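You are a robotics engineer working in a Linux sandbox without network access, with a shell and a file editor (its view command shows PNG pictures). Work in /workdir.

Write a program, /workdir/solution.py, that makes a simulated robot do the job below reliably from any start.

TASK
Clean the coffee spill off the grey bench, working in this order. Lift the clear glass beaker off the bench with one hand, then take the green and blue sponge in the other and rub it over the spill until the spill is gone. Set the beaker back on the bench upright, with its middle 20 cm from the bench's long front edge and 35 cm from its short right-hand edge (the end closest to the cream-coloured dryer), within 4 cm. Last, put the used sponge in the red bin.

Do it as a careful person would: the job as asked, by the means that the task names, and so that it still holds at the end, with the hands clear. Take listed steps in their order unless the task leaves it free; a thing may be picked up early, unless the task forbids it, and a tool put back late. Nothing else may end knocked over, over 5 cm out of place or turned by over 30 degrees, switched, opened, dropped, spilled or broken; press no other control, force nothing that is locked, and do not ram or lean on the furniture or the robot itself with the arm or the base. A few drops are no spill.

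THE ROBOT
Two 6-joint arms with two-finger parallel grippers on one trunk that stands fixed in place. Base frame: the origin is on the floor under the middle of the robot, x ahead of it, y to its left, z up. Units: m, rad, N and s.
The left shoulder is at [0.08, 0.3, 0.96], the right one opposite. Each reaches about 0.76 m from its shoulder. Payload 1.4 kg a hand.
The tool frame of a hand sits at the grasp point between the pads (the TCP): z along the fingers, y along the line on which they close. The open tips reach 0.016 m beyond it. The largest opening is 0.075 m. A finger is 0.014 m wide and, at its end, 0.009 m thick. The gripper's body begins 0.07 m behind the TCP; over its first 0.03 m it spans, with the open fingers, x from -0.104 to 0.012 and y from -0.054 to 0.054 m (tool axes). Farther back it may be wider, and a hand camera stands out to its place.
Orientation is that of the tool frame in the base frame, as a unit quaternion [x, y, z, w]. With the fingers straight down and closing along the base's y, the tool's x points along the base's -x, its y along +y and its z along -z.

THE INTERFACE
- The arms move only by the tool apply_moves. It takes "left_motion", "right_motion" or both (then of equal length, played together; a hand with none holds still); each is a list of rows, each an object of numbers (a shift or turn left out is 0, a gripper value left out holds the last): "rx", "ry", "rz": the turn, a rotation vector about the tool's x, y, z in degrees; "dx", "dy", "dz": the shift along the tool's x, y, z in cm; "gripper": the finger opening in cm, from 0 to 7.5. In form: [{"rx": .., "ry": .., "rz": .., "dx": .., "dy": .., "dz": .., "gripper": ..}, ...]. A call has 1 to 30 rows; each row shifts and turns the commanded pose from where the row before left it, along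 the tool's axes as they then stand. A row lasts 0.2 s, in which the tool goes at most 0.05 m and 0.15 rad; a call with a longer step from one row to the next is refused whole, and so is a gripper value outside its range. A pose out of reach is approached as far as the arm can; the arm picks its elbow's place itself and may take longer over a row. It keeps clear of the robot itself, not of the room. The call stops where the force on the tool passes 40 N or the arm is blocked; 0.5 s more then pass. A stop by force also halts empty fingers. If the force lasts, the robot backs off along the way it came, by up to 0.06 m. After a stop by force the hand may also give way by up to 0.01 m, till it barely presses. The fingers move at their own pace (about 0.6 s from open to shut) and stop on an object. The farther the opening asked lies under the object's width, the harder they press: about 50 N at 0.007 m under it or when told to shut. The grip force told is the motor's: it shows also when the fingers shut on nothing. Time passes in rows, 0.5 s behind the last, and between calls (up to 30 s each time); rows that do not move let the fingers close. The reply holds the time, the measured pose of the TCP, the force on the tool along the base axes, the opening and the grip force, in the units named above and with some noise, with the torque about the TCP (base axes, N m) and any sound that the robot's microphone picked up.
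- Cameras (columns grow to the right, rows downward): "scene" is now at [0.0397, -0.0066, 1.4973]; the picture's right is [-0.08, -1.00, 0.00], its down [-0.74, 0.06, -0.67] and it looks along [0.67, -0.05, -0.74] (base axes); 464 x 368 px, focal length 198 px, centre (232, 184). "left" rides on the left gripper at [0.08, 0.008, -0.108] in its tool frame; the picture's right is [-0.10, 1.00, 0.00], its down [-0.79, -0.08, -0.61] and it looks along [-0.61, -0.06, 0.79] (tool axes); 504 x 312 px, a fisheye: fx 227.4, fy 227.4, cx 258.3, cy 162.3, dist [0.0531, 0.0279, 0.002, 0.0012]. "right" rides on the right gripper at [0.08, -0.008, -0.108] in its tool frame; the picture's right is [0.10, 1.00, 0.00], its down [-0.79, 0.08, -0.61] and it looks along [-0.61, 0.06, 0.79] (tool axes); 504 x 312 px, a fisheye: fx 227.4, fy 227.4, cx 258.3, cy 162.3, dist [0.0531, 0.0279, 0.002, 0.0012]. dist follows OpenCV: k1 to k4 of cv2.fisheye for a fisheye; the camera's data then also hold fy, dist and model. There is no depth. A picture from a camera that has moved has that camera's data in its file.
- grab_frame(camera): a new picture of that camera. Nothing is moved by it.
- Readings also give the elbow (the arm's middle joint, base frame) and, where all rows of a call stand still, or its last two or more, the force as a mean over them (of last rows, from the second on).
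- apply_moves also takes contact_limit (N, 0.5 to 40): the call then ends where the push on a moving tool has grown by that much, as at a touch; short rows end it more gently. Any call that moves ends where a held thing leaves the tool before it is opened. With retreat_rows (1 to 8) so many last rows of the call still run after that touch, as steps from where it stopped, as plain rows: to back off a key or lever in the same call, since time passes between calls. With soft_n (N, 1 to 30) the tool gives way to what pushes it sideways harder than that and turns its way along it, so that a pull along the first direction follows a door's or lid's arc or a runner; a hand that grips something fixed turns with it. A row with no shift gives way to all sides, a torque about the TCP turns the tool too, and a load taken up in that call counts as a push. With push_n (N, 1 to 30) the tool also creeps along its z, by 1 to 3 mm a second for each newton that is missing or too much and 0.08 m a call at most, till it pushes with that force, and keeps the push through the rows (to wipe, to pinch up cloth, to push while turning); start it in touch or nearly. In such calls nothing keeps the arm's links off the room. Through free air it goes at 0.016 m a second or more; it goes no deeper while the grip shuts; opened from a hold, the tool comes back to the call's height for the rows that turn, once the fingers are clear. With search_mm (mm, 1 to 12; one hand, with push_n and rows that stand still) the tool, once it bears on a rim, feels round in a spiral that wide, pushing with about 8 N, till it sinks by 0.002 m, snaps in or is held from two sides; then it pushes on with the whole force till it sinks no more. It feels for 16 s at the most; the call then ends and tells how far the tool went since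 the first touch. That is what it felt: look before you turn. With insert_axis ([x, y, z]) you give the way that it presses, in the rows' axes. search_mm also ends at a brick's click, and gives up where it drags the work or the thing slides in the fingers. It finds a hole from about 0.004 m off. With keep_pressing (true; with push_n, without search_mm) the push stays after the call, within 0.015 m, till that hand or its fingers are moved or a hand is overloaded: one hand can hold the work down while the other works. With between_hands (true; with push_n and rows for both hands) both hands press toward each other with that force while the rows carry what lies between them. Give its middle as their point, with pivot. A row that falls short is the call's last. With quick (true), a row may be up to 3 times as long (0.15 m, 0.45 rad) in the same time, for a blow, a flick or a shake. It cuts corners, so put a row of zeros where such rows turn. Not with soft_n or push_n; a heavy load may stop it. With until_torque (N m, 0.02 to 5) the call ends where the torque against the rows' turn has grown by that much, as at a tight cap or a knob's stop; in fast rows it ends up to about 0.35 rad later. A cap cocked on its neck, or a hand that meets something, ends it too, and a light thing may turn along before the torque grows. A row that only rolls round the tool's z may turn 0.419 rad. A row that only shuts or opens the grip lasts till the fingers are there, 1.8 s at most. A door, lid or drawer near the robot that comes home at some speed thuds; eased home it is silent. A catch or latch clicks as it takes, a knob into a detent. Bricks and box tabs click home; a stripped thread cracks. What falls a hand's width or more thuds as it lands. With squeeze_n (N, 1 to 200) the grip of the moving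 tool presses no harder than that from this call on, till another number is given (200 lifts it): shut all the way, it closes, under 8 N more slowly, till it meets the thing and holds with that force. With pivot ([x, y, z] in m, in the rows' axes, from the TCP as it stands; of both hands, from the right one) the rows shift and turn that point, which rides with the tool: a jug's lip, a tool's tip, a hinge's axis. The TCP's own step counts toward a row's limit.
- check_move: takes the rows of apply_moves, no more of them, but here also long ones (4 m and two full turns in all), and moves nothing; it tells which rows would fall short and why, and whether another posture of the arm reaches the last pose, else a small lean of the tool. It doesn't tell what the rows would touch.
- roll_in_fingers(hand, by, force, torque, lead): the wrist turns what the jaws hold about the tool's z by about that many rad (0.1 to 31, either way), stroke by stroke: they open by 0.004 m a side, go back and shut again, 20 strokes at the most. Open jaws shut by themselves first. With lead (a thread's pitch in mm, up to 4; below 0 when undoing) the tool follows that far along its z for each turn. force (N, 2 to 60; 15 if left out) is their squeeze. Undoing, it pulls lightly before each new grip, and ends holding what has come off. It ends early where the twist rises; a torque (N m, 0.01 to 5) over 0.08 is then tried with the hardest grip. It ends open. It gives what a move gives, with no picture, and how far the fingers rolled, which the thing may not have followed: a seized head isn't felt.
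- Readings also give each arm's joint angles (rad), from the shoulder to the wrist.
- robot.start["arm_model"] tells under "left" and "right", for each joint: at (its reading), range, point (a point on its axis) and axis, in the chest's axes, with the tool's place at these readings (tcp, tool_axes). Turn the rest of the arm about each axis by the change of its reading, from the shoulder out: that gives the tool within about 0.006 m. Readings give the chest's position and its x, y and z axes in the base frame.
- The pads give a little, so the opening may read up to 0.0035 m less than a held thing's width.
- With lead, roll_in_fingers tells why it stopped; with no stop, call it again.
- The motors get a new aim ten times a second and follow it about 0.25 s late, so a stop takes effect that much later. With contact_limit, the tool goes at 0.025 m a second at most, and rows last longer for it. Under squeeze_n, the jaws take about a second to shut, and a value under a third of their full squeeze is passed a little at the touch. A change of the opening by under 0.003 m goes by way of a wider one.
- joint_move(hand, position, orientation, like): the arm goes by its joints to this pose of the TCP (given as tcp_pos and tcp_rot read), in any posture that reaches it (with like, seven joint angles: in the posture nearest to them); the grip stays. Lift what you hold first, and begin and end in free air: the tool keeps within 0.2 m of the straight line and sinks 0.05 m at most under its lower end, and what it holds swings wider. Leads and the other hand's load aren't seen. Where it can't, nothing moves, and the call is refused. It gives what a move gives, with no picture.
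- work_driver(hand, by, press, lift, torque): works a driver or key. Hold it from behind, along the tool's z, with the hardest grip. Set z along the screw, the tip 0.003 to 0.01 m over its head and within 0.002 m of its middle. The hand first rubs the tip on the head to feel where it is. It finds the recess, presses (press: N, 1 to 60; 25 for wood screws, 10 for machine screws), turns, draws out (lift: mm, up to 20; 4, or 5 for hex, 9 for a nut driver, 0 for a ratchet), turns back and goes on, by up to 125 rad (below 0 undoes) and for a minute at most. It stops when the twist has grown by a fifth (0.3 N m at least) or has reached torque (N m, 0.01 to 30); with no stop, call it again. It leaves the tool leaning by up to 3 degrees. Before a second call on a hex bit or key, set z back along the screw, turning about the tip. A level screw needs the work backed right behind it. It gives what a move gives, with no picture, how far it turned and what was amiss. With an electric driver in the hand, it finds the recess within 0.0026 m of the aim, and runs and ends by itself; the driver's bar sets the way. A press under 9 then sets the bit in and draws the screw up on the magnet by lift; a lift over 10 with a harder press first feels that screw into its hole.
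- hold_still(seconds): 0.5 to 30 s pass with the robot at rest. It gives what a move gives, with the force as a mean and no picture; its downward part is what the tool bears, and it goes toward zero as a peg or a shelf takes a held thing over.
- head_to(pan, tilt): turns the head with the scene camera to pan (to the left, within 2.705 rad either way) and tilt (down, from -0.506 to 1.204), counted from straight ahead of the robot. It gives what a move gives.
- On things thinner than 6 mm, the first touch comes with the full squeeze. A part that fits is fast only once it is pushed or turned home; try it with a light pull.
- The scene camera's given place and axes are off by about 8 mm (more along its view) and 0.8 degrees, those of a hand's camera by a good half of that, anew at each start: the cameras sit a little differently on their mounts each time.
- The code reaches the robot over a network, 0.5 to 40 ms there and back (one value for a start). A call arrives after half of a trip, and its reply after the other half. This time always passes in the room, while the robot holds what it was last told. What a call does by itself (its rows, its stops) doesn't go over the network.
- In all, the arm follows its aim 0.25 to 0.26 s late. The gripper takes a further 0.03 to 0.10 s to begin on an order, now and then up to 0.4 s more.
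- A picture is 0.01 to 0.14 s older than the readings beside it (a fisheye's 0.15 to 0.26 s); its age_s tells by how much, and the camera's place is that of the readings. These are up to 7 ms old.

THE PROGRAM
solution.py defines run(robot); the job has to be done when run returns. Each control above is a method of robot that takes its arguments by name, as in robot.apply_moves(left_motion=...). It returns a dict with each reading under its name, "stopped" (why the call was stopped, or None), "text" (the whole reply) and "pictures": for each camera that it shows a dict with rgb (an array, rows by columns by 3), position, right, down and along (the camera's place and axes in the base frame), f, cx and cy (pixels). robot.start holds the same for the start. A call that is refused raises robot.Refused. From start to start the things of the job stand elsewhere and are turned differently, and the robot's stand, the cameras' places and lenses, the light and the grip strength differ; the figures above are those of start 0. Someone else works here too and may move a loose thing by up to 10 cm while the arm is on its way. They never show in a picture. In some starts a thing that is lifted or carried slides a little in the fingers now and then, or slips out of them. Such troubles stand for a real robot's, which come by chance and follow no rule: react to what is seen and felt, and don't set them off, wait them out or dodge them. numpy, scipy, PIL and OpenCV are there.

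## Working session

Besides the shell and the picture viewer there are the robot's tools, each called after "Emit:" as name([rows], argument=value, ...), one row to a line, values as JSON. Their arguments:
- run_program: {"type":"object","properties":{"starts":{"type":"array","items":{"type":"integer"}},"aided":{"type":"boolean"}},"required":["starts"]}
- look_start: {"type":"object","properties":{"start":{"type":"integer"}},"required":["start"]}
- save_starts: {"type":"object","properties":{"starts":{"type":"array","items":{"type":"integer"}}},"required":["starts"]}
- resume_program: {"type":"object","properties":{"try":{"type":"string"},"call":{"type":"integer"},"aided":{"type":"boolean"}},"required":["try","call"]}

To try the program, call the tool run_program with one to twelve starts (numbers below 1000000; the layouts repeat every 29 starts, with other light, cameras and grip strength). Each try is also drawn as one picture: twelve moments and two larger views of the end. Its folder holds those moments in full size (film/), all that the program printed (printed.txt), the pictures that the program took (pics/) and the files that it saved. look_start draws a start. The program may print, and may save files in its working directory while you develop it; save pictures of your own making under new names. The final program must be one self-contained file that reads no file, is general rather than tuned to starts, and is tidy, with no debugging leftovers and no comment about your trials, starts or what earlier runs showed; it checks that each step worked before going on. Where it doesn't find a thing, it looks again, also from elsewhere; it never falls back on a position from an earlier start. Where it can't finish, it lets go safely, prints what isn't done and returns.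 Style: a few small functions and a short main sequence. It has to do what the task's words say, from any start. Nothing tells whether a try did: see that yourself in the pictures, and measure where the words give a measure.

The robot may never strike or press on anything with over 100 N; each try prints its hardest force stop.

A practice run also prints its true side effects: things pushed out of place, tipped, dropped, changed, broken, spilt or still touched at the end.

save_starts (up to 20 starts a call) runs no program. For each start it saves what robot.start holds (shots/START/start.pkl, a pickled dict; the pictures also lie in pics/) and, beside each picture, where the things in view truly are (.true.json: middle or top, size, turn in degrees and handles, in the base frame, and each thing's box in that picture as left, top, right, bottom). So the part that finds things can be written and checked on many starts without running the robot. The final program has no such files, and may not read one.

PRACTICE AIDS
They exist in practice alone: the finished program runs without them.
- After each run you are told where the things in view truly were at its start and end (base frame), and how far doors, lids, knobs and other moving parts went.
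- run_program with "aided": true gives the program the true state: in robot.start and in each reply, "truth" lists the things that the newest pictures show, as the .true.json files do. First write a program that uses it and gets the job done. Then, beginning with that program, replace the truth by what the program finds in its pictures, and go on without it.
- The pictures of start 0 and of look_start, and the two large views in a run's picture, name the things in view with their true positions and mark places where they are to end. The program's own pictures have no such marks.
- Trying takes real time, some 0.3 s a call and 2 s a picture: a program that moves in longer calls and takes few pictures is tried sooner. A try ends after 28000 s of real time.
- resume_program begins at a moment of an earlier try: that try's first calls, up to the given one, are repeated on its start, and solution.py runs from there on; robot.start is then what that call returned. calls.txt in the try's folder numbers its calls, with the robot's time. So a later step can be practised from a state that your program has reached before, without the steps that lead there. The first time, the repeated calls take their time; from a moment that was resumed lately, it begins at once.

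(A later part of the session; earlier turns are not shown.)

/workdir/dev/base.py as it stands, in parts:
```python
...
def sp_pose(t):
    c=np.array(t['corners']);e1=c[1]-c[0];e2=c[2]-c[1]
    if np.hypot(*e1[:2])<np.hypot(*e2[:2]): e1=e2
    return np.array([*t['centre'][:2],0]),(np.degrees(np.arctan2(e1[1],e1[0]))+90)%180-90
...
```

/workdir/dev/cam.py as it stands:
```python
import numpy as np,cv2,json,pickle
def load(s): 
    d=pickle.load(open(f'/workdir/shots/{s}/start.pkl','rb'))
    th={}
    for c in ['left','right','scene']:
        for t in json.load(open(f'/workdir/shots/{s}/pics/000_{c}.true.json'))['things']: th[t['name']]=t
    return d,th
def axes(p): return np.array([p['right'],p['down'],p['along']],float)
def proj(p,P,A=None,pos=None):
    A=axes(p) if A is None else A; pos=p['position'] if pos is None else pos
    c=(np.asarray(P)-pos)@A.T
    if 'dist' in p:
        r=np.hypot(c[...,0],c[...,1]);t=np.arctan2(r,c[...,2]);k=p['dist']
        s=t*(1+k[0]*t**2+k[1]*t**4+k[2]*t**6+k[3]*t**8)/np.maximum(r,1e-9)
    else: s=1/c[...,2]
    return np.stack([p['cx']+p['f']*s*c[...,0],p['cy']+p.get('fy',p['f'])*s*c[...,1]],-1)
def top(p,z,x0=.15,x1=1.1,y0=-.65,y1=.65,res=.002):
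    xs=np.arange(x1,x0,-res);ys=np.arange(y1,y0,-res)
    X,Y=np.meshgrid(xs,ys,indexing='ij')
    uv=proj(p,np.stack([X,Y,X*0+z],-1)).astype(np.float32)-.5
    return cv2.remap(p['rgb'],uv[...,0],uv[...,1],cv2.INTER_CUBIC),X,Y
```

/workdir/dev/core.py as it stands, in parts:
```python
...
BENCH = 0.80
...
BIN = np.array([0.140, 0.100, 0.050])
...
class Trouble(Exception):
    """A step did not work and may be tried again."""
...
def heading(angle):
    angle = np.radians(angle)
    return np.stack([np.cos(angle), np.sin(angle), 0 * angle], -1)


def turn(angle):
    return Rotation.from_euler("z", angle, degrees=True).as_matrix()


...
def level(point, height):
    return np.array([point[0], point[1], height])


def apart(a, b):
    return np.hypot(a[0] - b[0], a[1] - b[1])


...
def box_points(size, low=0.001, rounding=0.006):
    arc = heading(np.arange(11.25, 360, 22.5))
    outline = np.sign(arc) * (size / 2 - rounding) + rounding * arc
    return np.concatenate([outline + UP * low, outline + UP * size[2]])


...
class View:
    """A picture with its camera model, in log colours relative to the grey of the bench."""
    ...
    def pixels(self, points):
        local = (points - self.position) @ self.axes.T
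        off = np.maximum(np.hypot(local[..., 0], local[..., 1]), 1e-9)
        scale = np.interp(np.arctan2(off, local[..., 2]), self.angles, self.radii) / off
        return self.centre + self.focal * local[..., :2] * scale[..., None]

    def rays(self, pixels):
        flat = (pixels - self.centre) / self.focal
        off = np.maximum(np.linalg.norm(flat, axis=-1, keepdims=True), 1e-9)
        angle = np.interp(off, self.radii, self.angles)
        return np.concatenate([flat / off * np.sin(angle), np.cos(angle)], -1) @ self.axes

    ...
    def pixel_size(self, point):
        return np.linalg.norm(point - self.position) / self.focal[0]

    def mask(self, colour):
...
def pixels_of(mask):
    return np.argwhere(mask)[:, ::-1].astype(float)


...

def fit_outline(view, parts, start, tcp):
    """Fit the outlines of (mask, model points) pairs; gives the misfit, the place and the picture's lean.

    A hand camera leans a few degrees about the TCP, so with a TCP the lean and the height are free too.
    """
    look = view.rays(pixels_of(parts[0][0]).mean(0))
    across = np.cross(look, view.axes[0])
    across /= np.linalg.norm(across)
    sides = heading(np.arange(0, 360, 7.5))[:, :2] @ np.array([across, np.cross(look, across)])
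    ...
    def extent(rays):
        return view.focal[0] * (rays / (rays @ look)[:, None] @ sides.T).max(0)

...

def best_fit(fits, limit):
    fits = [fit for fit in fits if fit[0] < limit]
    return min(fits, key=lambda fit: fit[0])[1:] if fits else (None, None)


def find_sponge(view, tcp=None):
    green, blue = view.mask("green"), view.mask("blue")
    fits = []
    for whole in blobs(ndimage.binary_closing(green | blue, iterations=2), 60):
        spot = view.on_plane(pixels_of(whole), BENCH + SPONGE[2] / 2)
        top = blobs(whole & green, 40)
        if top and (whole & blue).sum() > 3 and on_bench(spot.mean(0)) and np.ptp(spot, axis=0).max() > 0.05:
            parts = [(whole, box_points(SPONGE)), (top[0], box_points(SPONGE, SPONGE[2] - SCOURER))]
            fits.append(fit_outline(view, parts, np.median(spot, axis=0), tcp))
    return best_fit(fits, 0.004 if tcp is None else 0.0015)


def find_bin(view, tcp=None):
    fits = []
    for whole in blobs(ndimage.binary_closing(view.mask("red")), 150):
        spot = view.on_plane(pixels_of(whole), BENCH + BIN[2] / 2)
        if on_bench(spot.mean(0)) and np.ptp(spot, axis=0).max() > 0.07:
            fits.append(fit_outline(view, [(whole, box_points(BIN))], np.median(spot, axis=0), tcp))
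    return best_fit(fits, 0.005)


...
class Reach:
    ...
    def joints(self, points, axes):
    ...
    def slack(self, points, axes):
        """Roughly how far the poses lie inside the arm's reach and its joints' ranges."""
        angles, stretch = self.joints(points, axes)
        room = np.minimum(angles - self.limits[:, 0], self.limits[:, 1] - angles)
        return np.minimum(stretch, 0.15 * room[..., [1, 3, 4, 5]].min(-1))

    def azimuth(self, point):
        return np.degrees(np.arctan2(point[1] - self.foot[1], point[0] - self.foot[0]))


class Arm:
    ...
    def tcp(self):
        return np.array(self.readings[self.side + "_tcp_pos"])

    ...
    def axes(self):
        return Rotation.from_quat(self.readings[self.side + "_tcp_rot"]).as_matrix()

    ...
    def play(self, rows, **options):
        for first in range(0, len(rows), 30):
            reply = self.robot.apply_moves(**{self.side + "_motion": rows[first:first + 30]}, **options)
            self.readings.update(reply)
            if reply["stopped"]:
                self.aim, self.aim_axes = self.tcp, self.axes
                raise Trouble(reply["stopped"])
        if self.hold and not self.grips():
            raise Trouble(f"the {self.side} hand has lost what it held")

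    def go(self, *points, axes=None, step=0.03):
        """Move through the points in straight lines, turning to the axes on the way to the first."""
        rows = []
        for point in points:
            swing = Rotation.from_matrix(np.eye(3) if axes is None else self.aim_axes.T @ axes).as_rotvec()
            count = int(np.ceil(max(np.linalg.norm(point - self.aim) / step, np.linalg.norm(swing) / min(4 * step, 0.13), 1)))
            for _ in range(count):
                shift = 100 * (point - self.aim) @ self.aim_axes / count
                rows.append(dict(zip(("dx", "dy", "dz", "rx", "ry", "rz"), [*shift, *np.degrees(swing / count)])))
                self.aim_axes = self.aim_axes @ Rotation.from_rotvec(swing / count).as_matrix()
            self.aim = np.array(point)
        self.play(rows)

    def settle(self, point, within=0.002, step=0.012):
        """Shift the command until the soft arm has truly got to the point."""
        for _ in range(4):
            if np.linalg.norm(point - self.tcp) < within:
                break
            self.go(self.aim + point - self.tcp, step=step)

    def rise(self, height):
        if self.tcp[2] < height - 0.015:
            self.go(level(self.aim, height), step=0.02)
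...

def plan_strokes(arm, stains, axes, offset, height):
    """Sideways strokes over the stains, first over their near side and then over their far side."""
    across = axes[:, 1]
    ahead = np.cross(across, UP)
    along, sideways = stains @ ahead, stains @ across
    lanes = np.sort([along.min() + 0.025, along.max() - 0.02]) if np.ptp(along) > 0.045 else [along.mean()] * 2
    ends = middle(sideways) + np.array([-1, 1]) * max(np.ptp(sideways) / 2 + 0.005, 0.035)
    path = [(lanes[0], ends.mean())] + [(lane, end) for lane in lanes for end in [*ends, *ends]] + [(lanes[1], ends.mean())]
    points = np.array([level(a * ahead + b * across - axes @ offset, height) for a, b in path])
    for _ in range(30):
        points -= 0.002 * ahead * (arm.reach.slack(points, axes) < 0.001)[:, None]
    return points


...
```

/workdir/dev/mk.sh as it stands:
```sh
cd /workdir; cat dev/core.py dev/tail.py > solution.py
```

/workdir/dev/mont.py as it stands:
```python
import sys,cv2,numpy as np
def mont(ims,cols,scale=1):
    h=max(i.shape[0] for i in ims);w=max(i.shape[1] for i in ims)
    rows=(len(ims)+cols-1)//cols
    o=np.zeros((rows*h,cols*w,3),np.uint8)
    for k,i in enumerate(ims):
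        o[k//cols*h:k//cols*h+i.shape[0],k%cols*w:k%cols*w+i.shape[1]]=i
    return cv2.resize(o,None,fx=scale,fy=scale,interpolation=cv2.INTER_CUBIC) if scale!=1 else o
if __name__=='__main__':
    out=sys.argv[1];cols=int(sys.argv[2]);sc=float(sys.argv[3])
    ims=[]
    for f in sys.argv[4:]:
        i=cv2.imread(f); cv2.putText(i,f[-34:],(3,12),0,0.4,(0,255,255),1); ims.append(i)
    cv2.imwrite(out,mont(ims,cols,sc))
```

View /workdir/v/a.png

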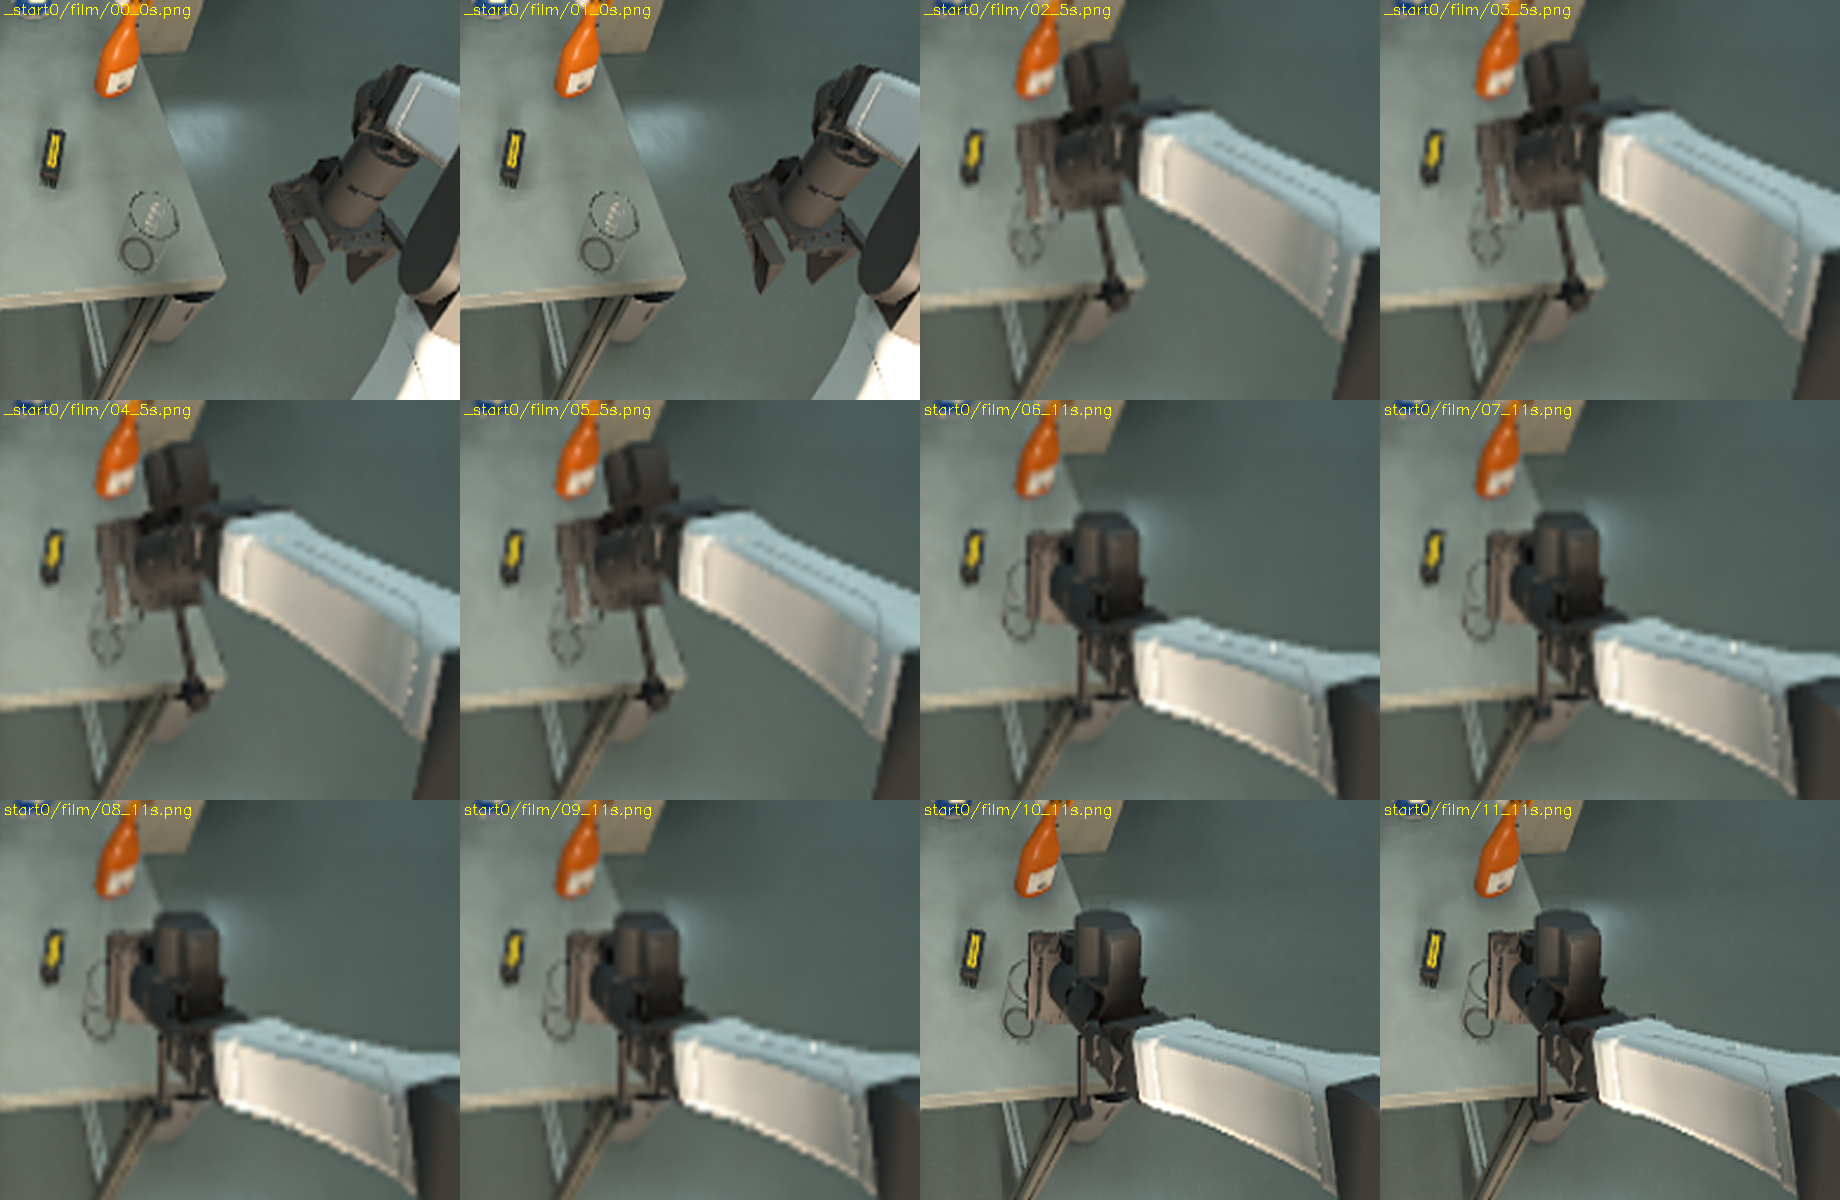

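```bash
cd /workdir; python3 - <<'E'
s=open('dev/core.py').read()
def rep(a,b):
    global s
    assert s.count(a)==1,(s.count(a),a)
    s=s.replace(a,b)
a=s.index('def fit_outline');b=s.index('def best_fit')
s=s[:a]+'''def fit_outline(view, parts, covering, start, tcp):
    """Fit the outlines of (mask, model points) pairs; gives the misfit, the place and the picture's lean.

    Next to covering things and to the picture's border the model may reach beyond the mask.
    A hand camera leans a few degrees about the TCP, so with a TCP the lean and the height are free too.
    """
    look = view.rays(pixels_of(parts[0][0]).mean(0))
    across = np.cross(look, view.axes[0])
    across /= np.linalg.norm(across)
    sides = heading(np.arange(0, 360, 7.5))[:, :2] @ np.array([across, np.cross(look, across)])
    covering = ndimage.binary_opening(covering & ~parts[0][0], np.ones((3, 3)))
    covering = ndimage.binary_dilation(covering, np.ones((3, 3)), iterations=3, border_value=1)
    doubt = np.array([1e-5] * 3 if tcp is None else [0.004, 0.04, 0.04])
    pivot = start if tcp is None else tcp

    def extents(rays):
        return view.focal[0] * (rays / (rays @ look)[:, None] @ sides.T)

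    rims = [mask & ~ndimage.binary_erosion(mask) for mask, _ in parts]
    reached = [extents(view.rays(pixels_of(rim))) for rim in rims]
    seen = np.concatenate([extent.max(0) + 0.3 for extent in reached])
    free = np.concatenate([~covering[rim][extent.argmax(0)] for rim, extent in zip(rims, reached)])

    def misfit(x):
        rise, *lean = x[3:] * doubt
        placed = [model @ turn(x[2]).T + [x[0], x[1], BENCH + rise] - pivot for _, model in parts]
        gaps = np.concatenate([extents(Rotation.from_rotvec([*lean, 0]).apply(points) + pivot - view.position).max(0)
                               for points in placed]) - seen
        return np.append(np.where(free, gaps, np.minimum(gaps, 0)), x[3:])

    fits = [optimize.least_squares(misfit, [*start[:2], yaw, 0, 0, 0], x_scale=[0.003, 0.003, 3, 1, 1, 1],
                                   loss="soft_l1", f_scale=0.7, max_nfev=40) for yaw in (0, 45, 90, 135)]
    best = min(fits, key=lambda fit: fit.cost)
    rise, *lean = best.x[3:] * doubt
    error = np.abs(best.fun[:-3]).sum() / free.sum() * view.pixel_size(start) if free.mean() > 0.3 else np.inf
    return error, np.array([*best.x[:2], BENCH + rise, best.x[2]]), np.array([*lean, 0])


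'''+s[b:]
rep('fit_outline(view, parts, np.median(spot, axis=0), tcp)','fit_outline(view, parts, view.light < -0.6, np.median(spot, axis=0), tcp)')
rep('''def find_bin(view, tcp=None):
    fits = []
''','''def find_bin(view, tcp=None):
    covering = (view.light < -0.6) | view.mask("green") | view.mask("blue")
    fits = []
''')
rep('[(whole, box_points(BIN))], np.median','[(whole, box_points(BIN))], covering, np.median')
rep('''    def azimuth(self, point):''','''    def nearest(self, point, axes):
        """The point, drawn in toward the shoulder if the arm cannot stretch that far."""
        for _ in range(4):
            point = point + min(self.joints(point, axes)[1] - 0.001, 0) * heading(self.azimuth(point))
        return point

    def azimuth(self, point):''')
rep('''                raise Trouble(reply["stopped"])
''','''                raise Trouble(reply["stopped"])
            if "out of reach" in reply["text"]:
                self.aim, self.aim_axes = self.tcp, self.axes
''')
rep('''        for point in points:
            swing = Rotation.from_matrix(np.eye(3) if axes is None else self.aim_axes.T @ axes).as_rotvec()
''','''        axes = self.aim_axes if axes is None else axes
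        for point in points:
            point = self.reach.nearest(point, axes)
            swing = Rotation.from_matrix(self.aim_axes.T @ axes).as_rotvec()
''')
rep('''            self.aim = np.array(point)
        self.play(rows)
''','''            self.aim = point
        self.play(rows + [{}])
''')
rep('''            self.go(self.aim + point - self.tcp, step=step)
''','''            self.go(self.aim + point - self.tcp, step=step)
            if self.tcp[2] - max(point[2], self.aim[2]) > 0.015:
                raise Trouble(f"something is in the way of the {self.side} hand")
''')
rep('''def plan_strokes(arm, stains,''','''def plan_strokes(stains,''')
rep('''    points = np.array([level(a * ahead + b * across - axes @ offset, height) for a, b in path])
    for _ in range(30):
        points -= 0.002 * ahead * (arm.reach.slack(points, axes) < 0.001)[:, None]
    return points
''','''    return np.array([level(a * ahead + b * across - axes @ offset, height) for a, b in path])
''')
rep('plan_strokes(arm, stains, axes','plan_strokes(stains, axes')
open('dev/core.py','w').write(s)
E
cat > dev/t14.py <<'E'
import sys,os,time,pickle;sys.path.insert(0,'dev')
import core
from core import *
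from cam import load
from base import sp_pose
np.set_printoptions(precision=3,suppress=True,linewidth=200)
core.best_fit=lambda f,l:min(f,key=lambda x:x[0]) if f else None
def show(r,c0,az): return 'none' if r is None else 'e%.1f d %4.1f %4.1f yaw %4.1f dz %4.1f w %4.1f %4.1f'%(r[0]*1000,*(r[1][:2]-c0[:2])*1000,(r[1][3]-az+90)%180-90,(r[1][2]-.8)*1000,*np.degrees(r[2][:2]))
for run in ['005_start0','006_start0','008_start0']:
    log=pickle.load(open(f'runs/{run}/log.pkl','rb'))
    for i,l in enumerate(log):
        p=l.get('pictures',{}).get('left')
        if not p: continue
        th={t['name']:t for t in l['truth']};v=View(p);tcp=np.array(l['left_tcp_pos']);t0=time.time()
        if 'sponge' in th and l['left_gripper_width']>.07:
            c0,az=sp_pose(th['sponge']);print(run,i,'sponge',show(find_sponge(v,tcp),c0,az),'rel',((c0+[0,0,.816]-tcp)*1000).round(),'%.1fs'%(time.time()-t0))
        if 'reject bin' in th and apart(tcp,th['reject bin']['centre'])<.17:
            c0=np.array(th['reject bin']['centre']);print(run,i,'bin',show(find_bin(v,tcp),c0,th['reject bin']['yaw']+90),'rel',((c0-tcp)*1000).round())
for s in [1,3,9,11,18,23,25,27,28,30,32]:
    d,th=load(s);v=View(d['pictures']['scene']);c0,az=sp_pose(th['sponge']);b=th['reject bin']
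    print(s,show(find_sponge(v),c0,az)[:34],'|',show(find_bin(v),np.array(b['centre']),b['yaw']+90)[:34])
E
python3 dev/t14.py
```

```text
005_start0 0 sponge e0.2 d  2.0 -0.3 yaw -0.1 dz  1.0 w  1.0  4.2 rel [ 52. -61. -71.] 0.2s
005_start0 33 sponge e0.3 d  5.6  0.7 yaw -0.1 dz  0.8 w -0.2  4.4 rel [  55.    1. -134.] 0.2s
005_start0 36 sponge e0.3 d  5.3  3.8 yaw  0.0 dz -0.5 w -1.1  4.5 rel [ -1.   0. -89.] 0.2s
005_start0 39 sponge e0.2 d  5.1  2.2 yaw -0.3 dz -3.0 w -0.7  4.4 rel [ -4.  -2. -57.] 0.2s
005_start0 42 sponge e0.2 d  6.5  2.8 yaw -0.0 dz -3.2 w -0.5  4.3 rel [  2.   2. -64.] 0.2s
005_start0 45 sponge e0.3 d  0.8  8.5 yaw -0.1 dz  0.7 w -0.9  2.9 rel [ -1.  -0. -70.] 0.1s
005_start0 48 sponge e0.4 d -0.1 -5.7 yaw  0.6 dz -1.4 w  1.5  2.3 rel [  1.   0. -62.] 0.1s
005_start0 51 sponge e0.4 d  7.6 -4.4 yaw  0.9 dz -3.9 w  1.8  3.2 rel [  -2.   -2. -127.] 0.4s
005_start0 54 sponge e7.5 d 133.8 138.6 yaw 70.6 dz 28.0 w 12.7 -19.2 rel [-108.   25. -163.] 0.2s
005_start0 54 bin e0.3 d 17.6 -2.3 yaw -0.0 dz -10.1 w  0.4  3.1 rel [ 148.   -3. -154.]
005_start0 57 sponge e6.4 d 173.9 151.2 yaw 77.4 dz 18.5 w  8.7 -14.0 rel [-155.   30. -130.] 0.2s
005_start0 57 bin e0.3 d 16.4 -1.1 yaw -0.1 dz -9.6 w  0.1  2.7 rel [ 101.    2. -121.]
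005_start0 60 sponge none rel [-251.   30.  -96.] 0.0s
005_start0 60 bin e0.5 d 15.9  1.4 yaw  0.5 dz -7.7 w -0.0  2.7 rel [  5.   2. -87.]
006_start0 0 sponge e0.2 d  2.0 -0.3 yaw -0.1 dz  1.0 w  1.0  4.2 rel [ 52. -61. -71.] 0.2s
006_start0 22 sponge e0.3 d  5.0  2.2 yaw -0.2 dz -3.5 w -0.5  4.4 rel [  7.   6. -44.] 0.2s
006_start0 25 sponge e0.4 d  2.1  1.5 yaw -0.4 dz -5.4 w -0.3  4.9 rel [ 9.  5. -7.] 0.2s
008_start0 0 sponge e0.2 d  2.0 -0.3 yaw -0.1 dz  1.0 w  1.0  4.2 rel [ 52. -61. -71.] 0.2s
008_start0 20 sponge e0.2 d  5.6  3.1 yaw -0.3 dz -5.6 w -0.7  4.5 rel [  7.  -3. -71.] 0.2s
008_start0 59 bin e0.4 d 12.1 -3.6 yaw  2.0 dz -6.6 w  0.5  0.6 rel [ 13.   2. -77.]
1 e1.7 d  0.7 -2.4 yaw  1.8 dz  0.0  | e3.0 d  3.9 -0.2 yaw  0.4 dz -0.0 
3 e1.2 d  0.9 -14.3 yaw  0.4 dz -0.0 | e2.8 d -3.9 -13.6 yaw -3.3 dz -0.0
9 e1.3 d -7.1 -7.8 yaw -2.5 dz -0.0  | e1.8 d -7.0 -7.3 yaw  1.3 dz -0.0 
11 e3.4 d -18.3 -9.6 yaw  2.6 dz -0.0 | e4.6 d -26.6 -13.6 yaw -3.0 dz -0.
18 e2.0 d  3.6 10.1 yaw  0.5 dz -0.0  | e1.2 d 11.0 13.6 yaw  1.9 dz -0.0 
23 e1.4 d -8.7  3.0 yaw  0.3 dz  0.0  | e3.8 d -3.8  4.1 yaw  0.1 dz -0.0 
25 e1.9 d 11.3 -5.3 yaw -1.4 dz -0.0  | e1.3 d  4.1 -2.9 yaw  0.6 dz -0.0 
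27 e3.5 d -6.3 -6.9 yaw -0.2 dz -0.0  | e2.7 d -9.4 -6.6 yaw -2.6 dz -0.0 
28 e1.7 d  5.7  2.5 yaw -1.4 dz -0.0  | e5.7 d  7.0 18.2 yaw 13.4 dz -0.0 
30 e1.5 d -1.3 -15.8 yaw  0.9 dz -0.0 | e6.6 d  1.8 -16.4 yaw -4.2 dz -0.0
32 e0.8 d -6.0  4.0 yaw  0.7 dz -0.0  | e2.8 d -10.7 10.2 yaw -1.2 dz -0.0
```

```bash
cd /workdir; cat > dev/t15.py <<'E'
import sys,os,time,pickle;sys.path.insert(0,'dev')
import core
from core import *
from mont import mont
np.set_printoptions(precision=3,suppress=True,linewidth=200)
V=[];ims=[]
mount=np.array([0.0048,0.0015,-0.0063])
for run,idx in [('005_start0',(54,57,60)),('008_start0',(59,))]:
    log=pickle.load(open(f'runs/{run}/log.pkl','rb'))
    for i in idx:
        l=log[i];p=l['pictures']['left'];v=View(p);tcp=np.array(l['left_tcp_pos']);R=Rotation.from_quat(l['left_tcp_rot']).as_matrix();v.position+=R@mount
        pl,lean=find_bin(v,tcp);print(run,i,pl,np.degrees(lean),[t for t in l['truth'] if t['name']=='reject bin'][0])
        P=box_points(BIN)@turn(pl[3]).T+pl[:3];P=tcp+Rotation.from_rotvec(lean).apply(P-tcp)
        im=cv2.resize(p['rgb'][...,::-1],None,fx=3,fy=3,interpolation=cv2.INTER_CUBIC)
        for q in v.pixels(P): cv2.circle(im,tuple(((q+.5)*3).astype(int)),2,(0,255,255),-1)
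        ims.append(im[:520,380:1180])
cv2.imwrite('v/a.png',mont(ims,2))
E
python3 dev/t15.py
```

```text
005_start0 54 [  0.712   0.209   0.792 -11.026] [0.392 3.07  0.   ] {'name': 'reject bin', 'centre': [0.702, 0.21, 0.825], 'size': [0.1, 0.14, 0.05], 'yaw': -101.0, 'tilt': 0, 'foot_top_z': [0.8, 0.85]}
005_start0 57 [  0.711   0.21    0.792 168.919] [0.139 2.693 0.   ] {'name': 'reject bin', 'centre': [0.702, 0.21, 0.825], 'size': [0.1, 0.14, 0.05], 'yaw': -101.0, 'tilt': 0, 'foot_top_z': [0.8, 0.85]}
005_start0 60 [  0.71    0.213   0.792 -10.486] [-0.037  2.711  0.   ] {'name': 'reject bin', 'centre': [0.702, 0.21, 0.825], 'size': [0.1, 0.14, 0.05], 'yaw': -101.0, 'tilt': 0, 'foot_top_z': [0.8, 0.85]}
008_start0 59 [ 0.707  0.209  0.794 -9.024] [0.497 0.596 0.   ] {'name': 'reject bin', 'centre': [0.702, 0.21, 0.825], 'size': [0.1, 0.14, 0.05], 'yaw': -101.0, 'tilt': 0, 'foot_top_z': [0.8, 0.85]}
```

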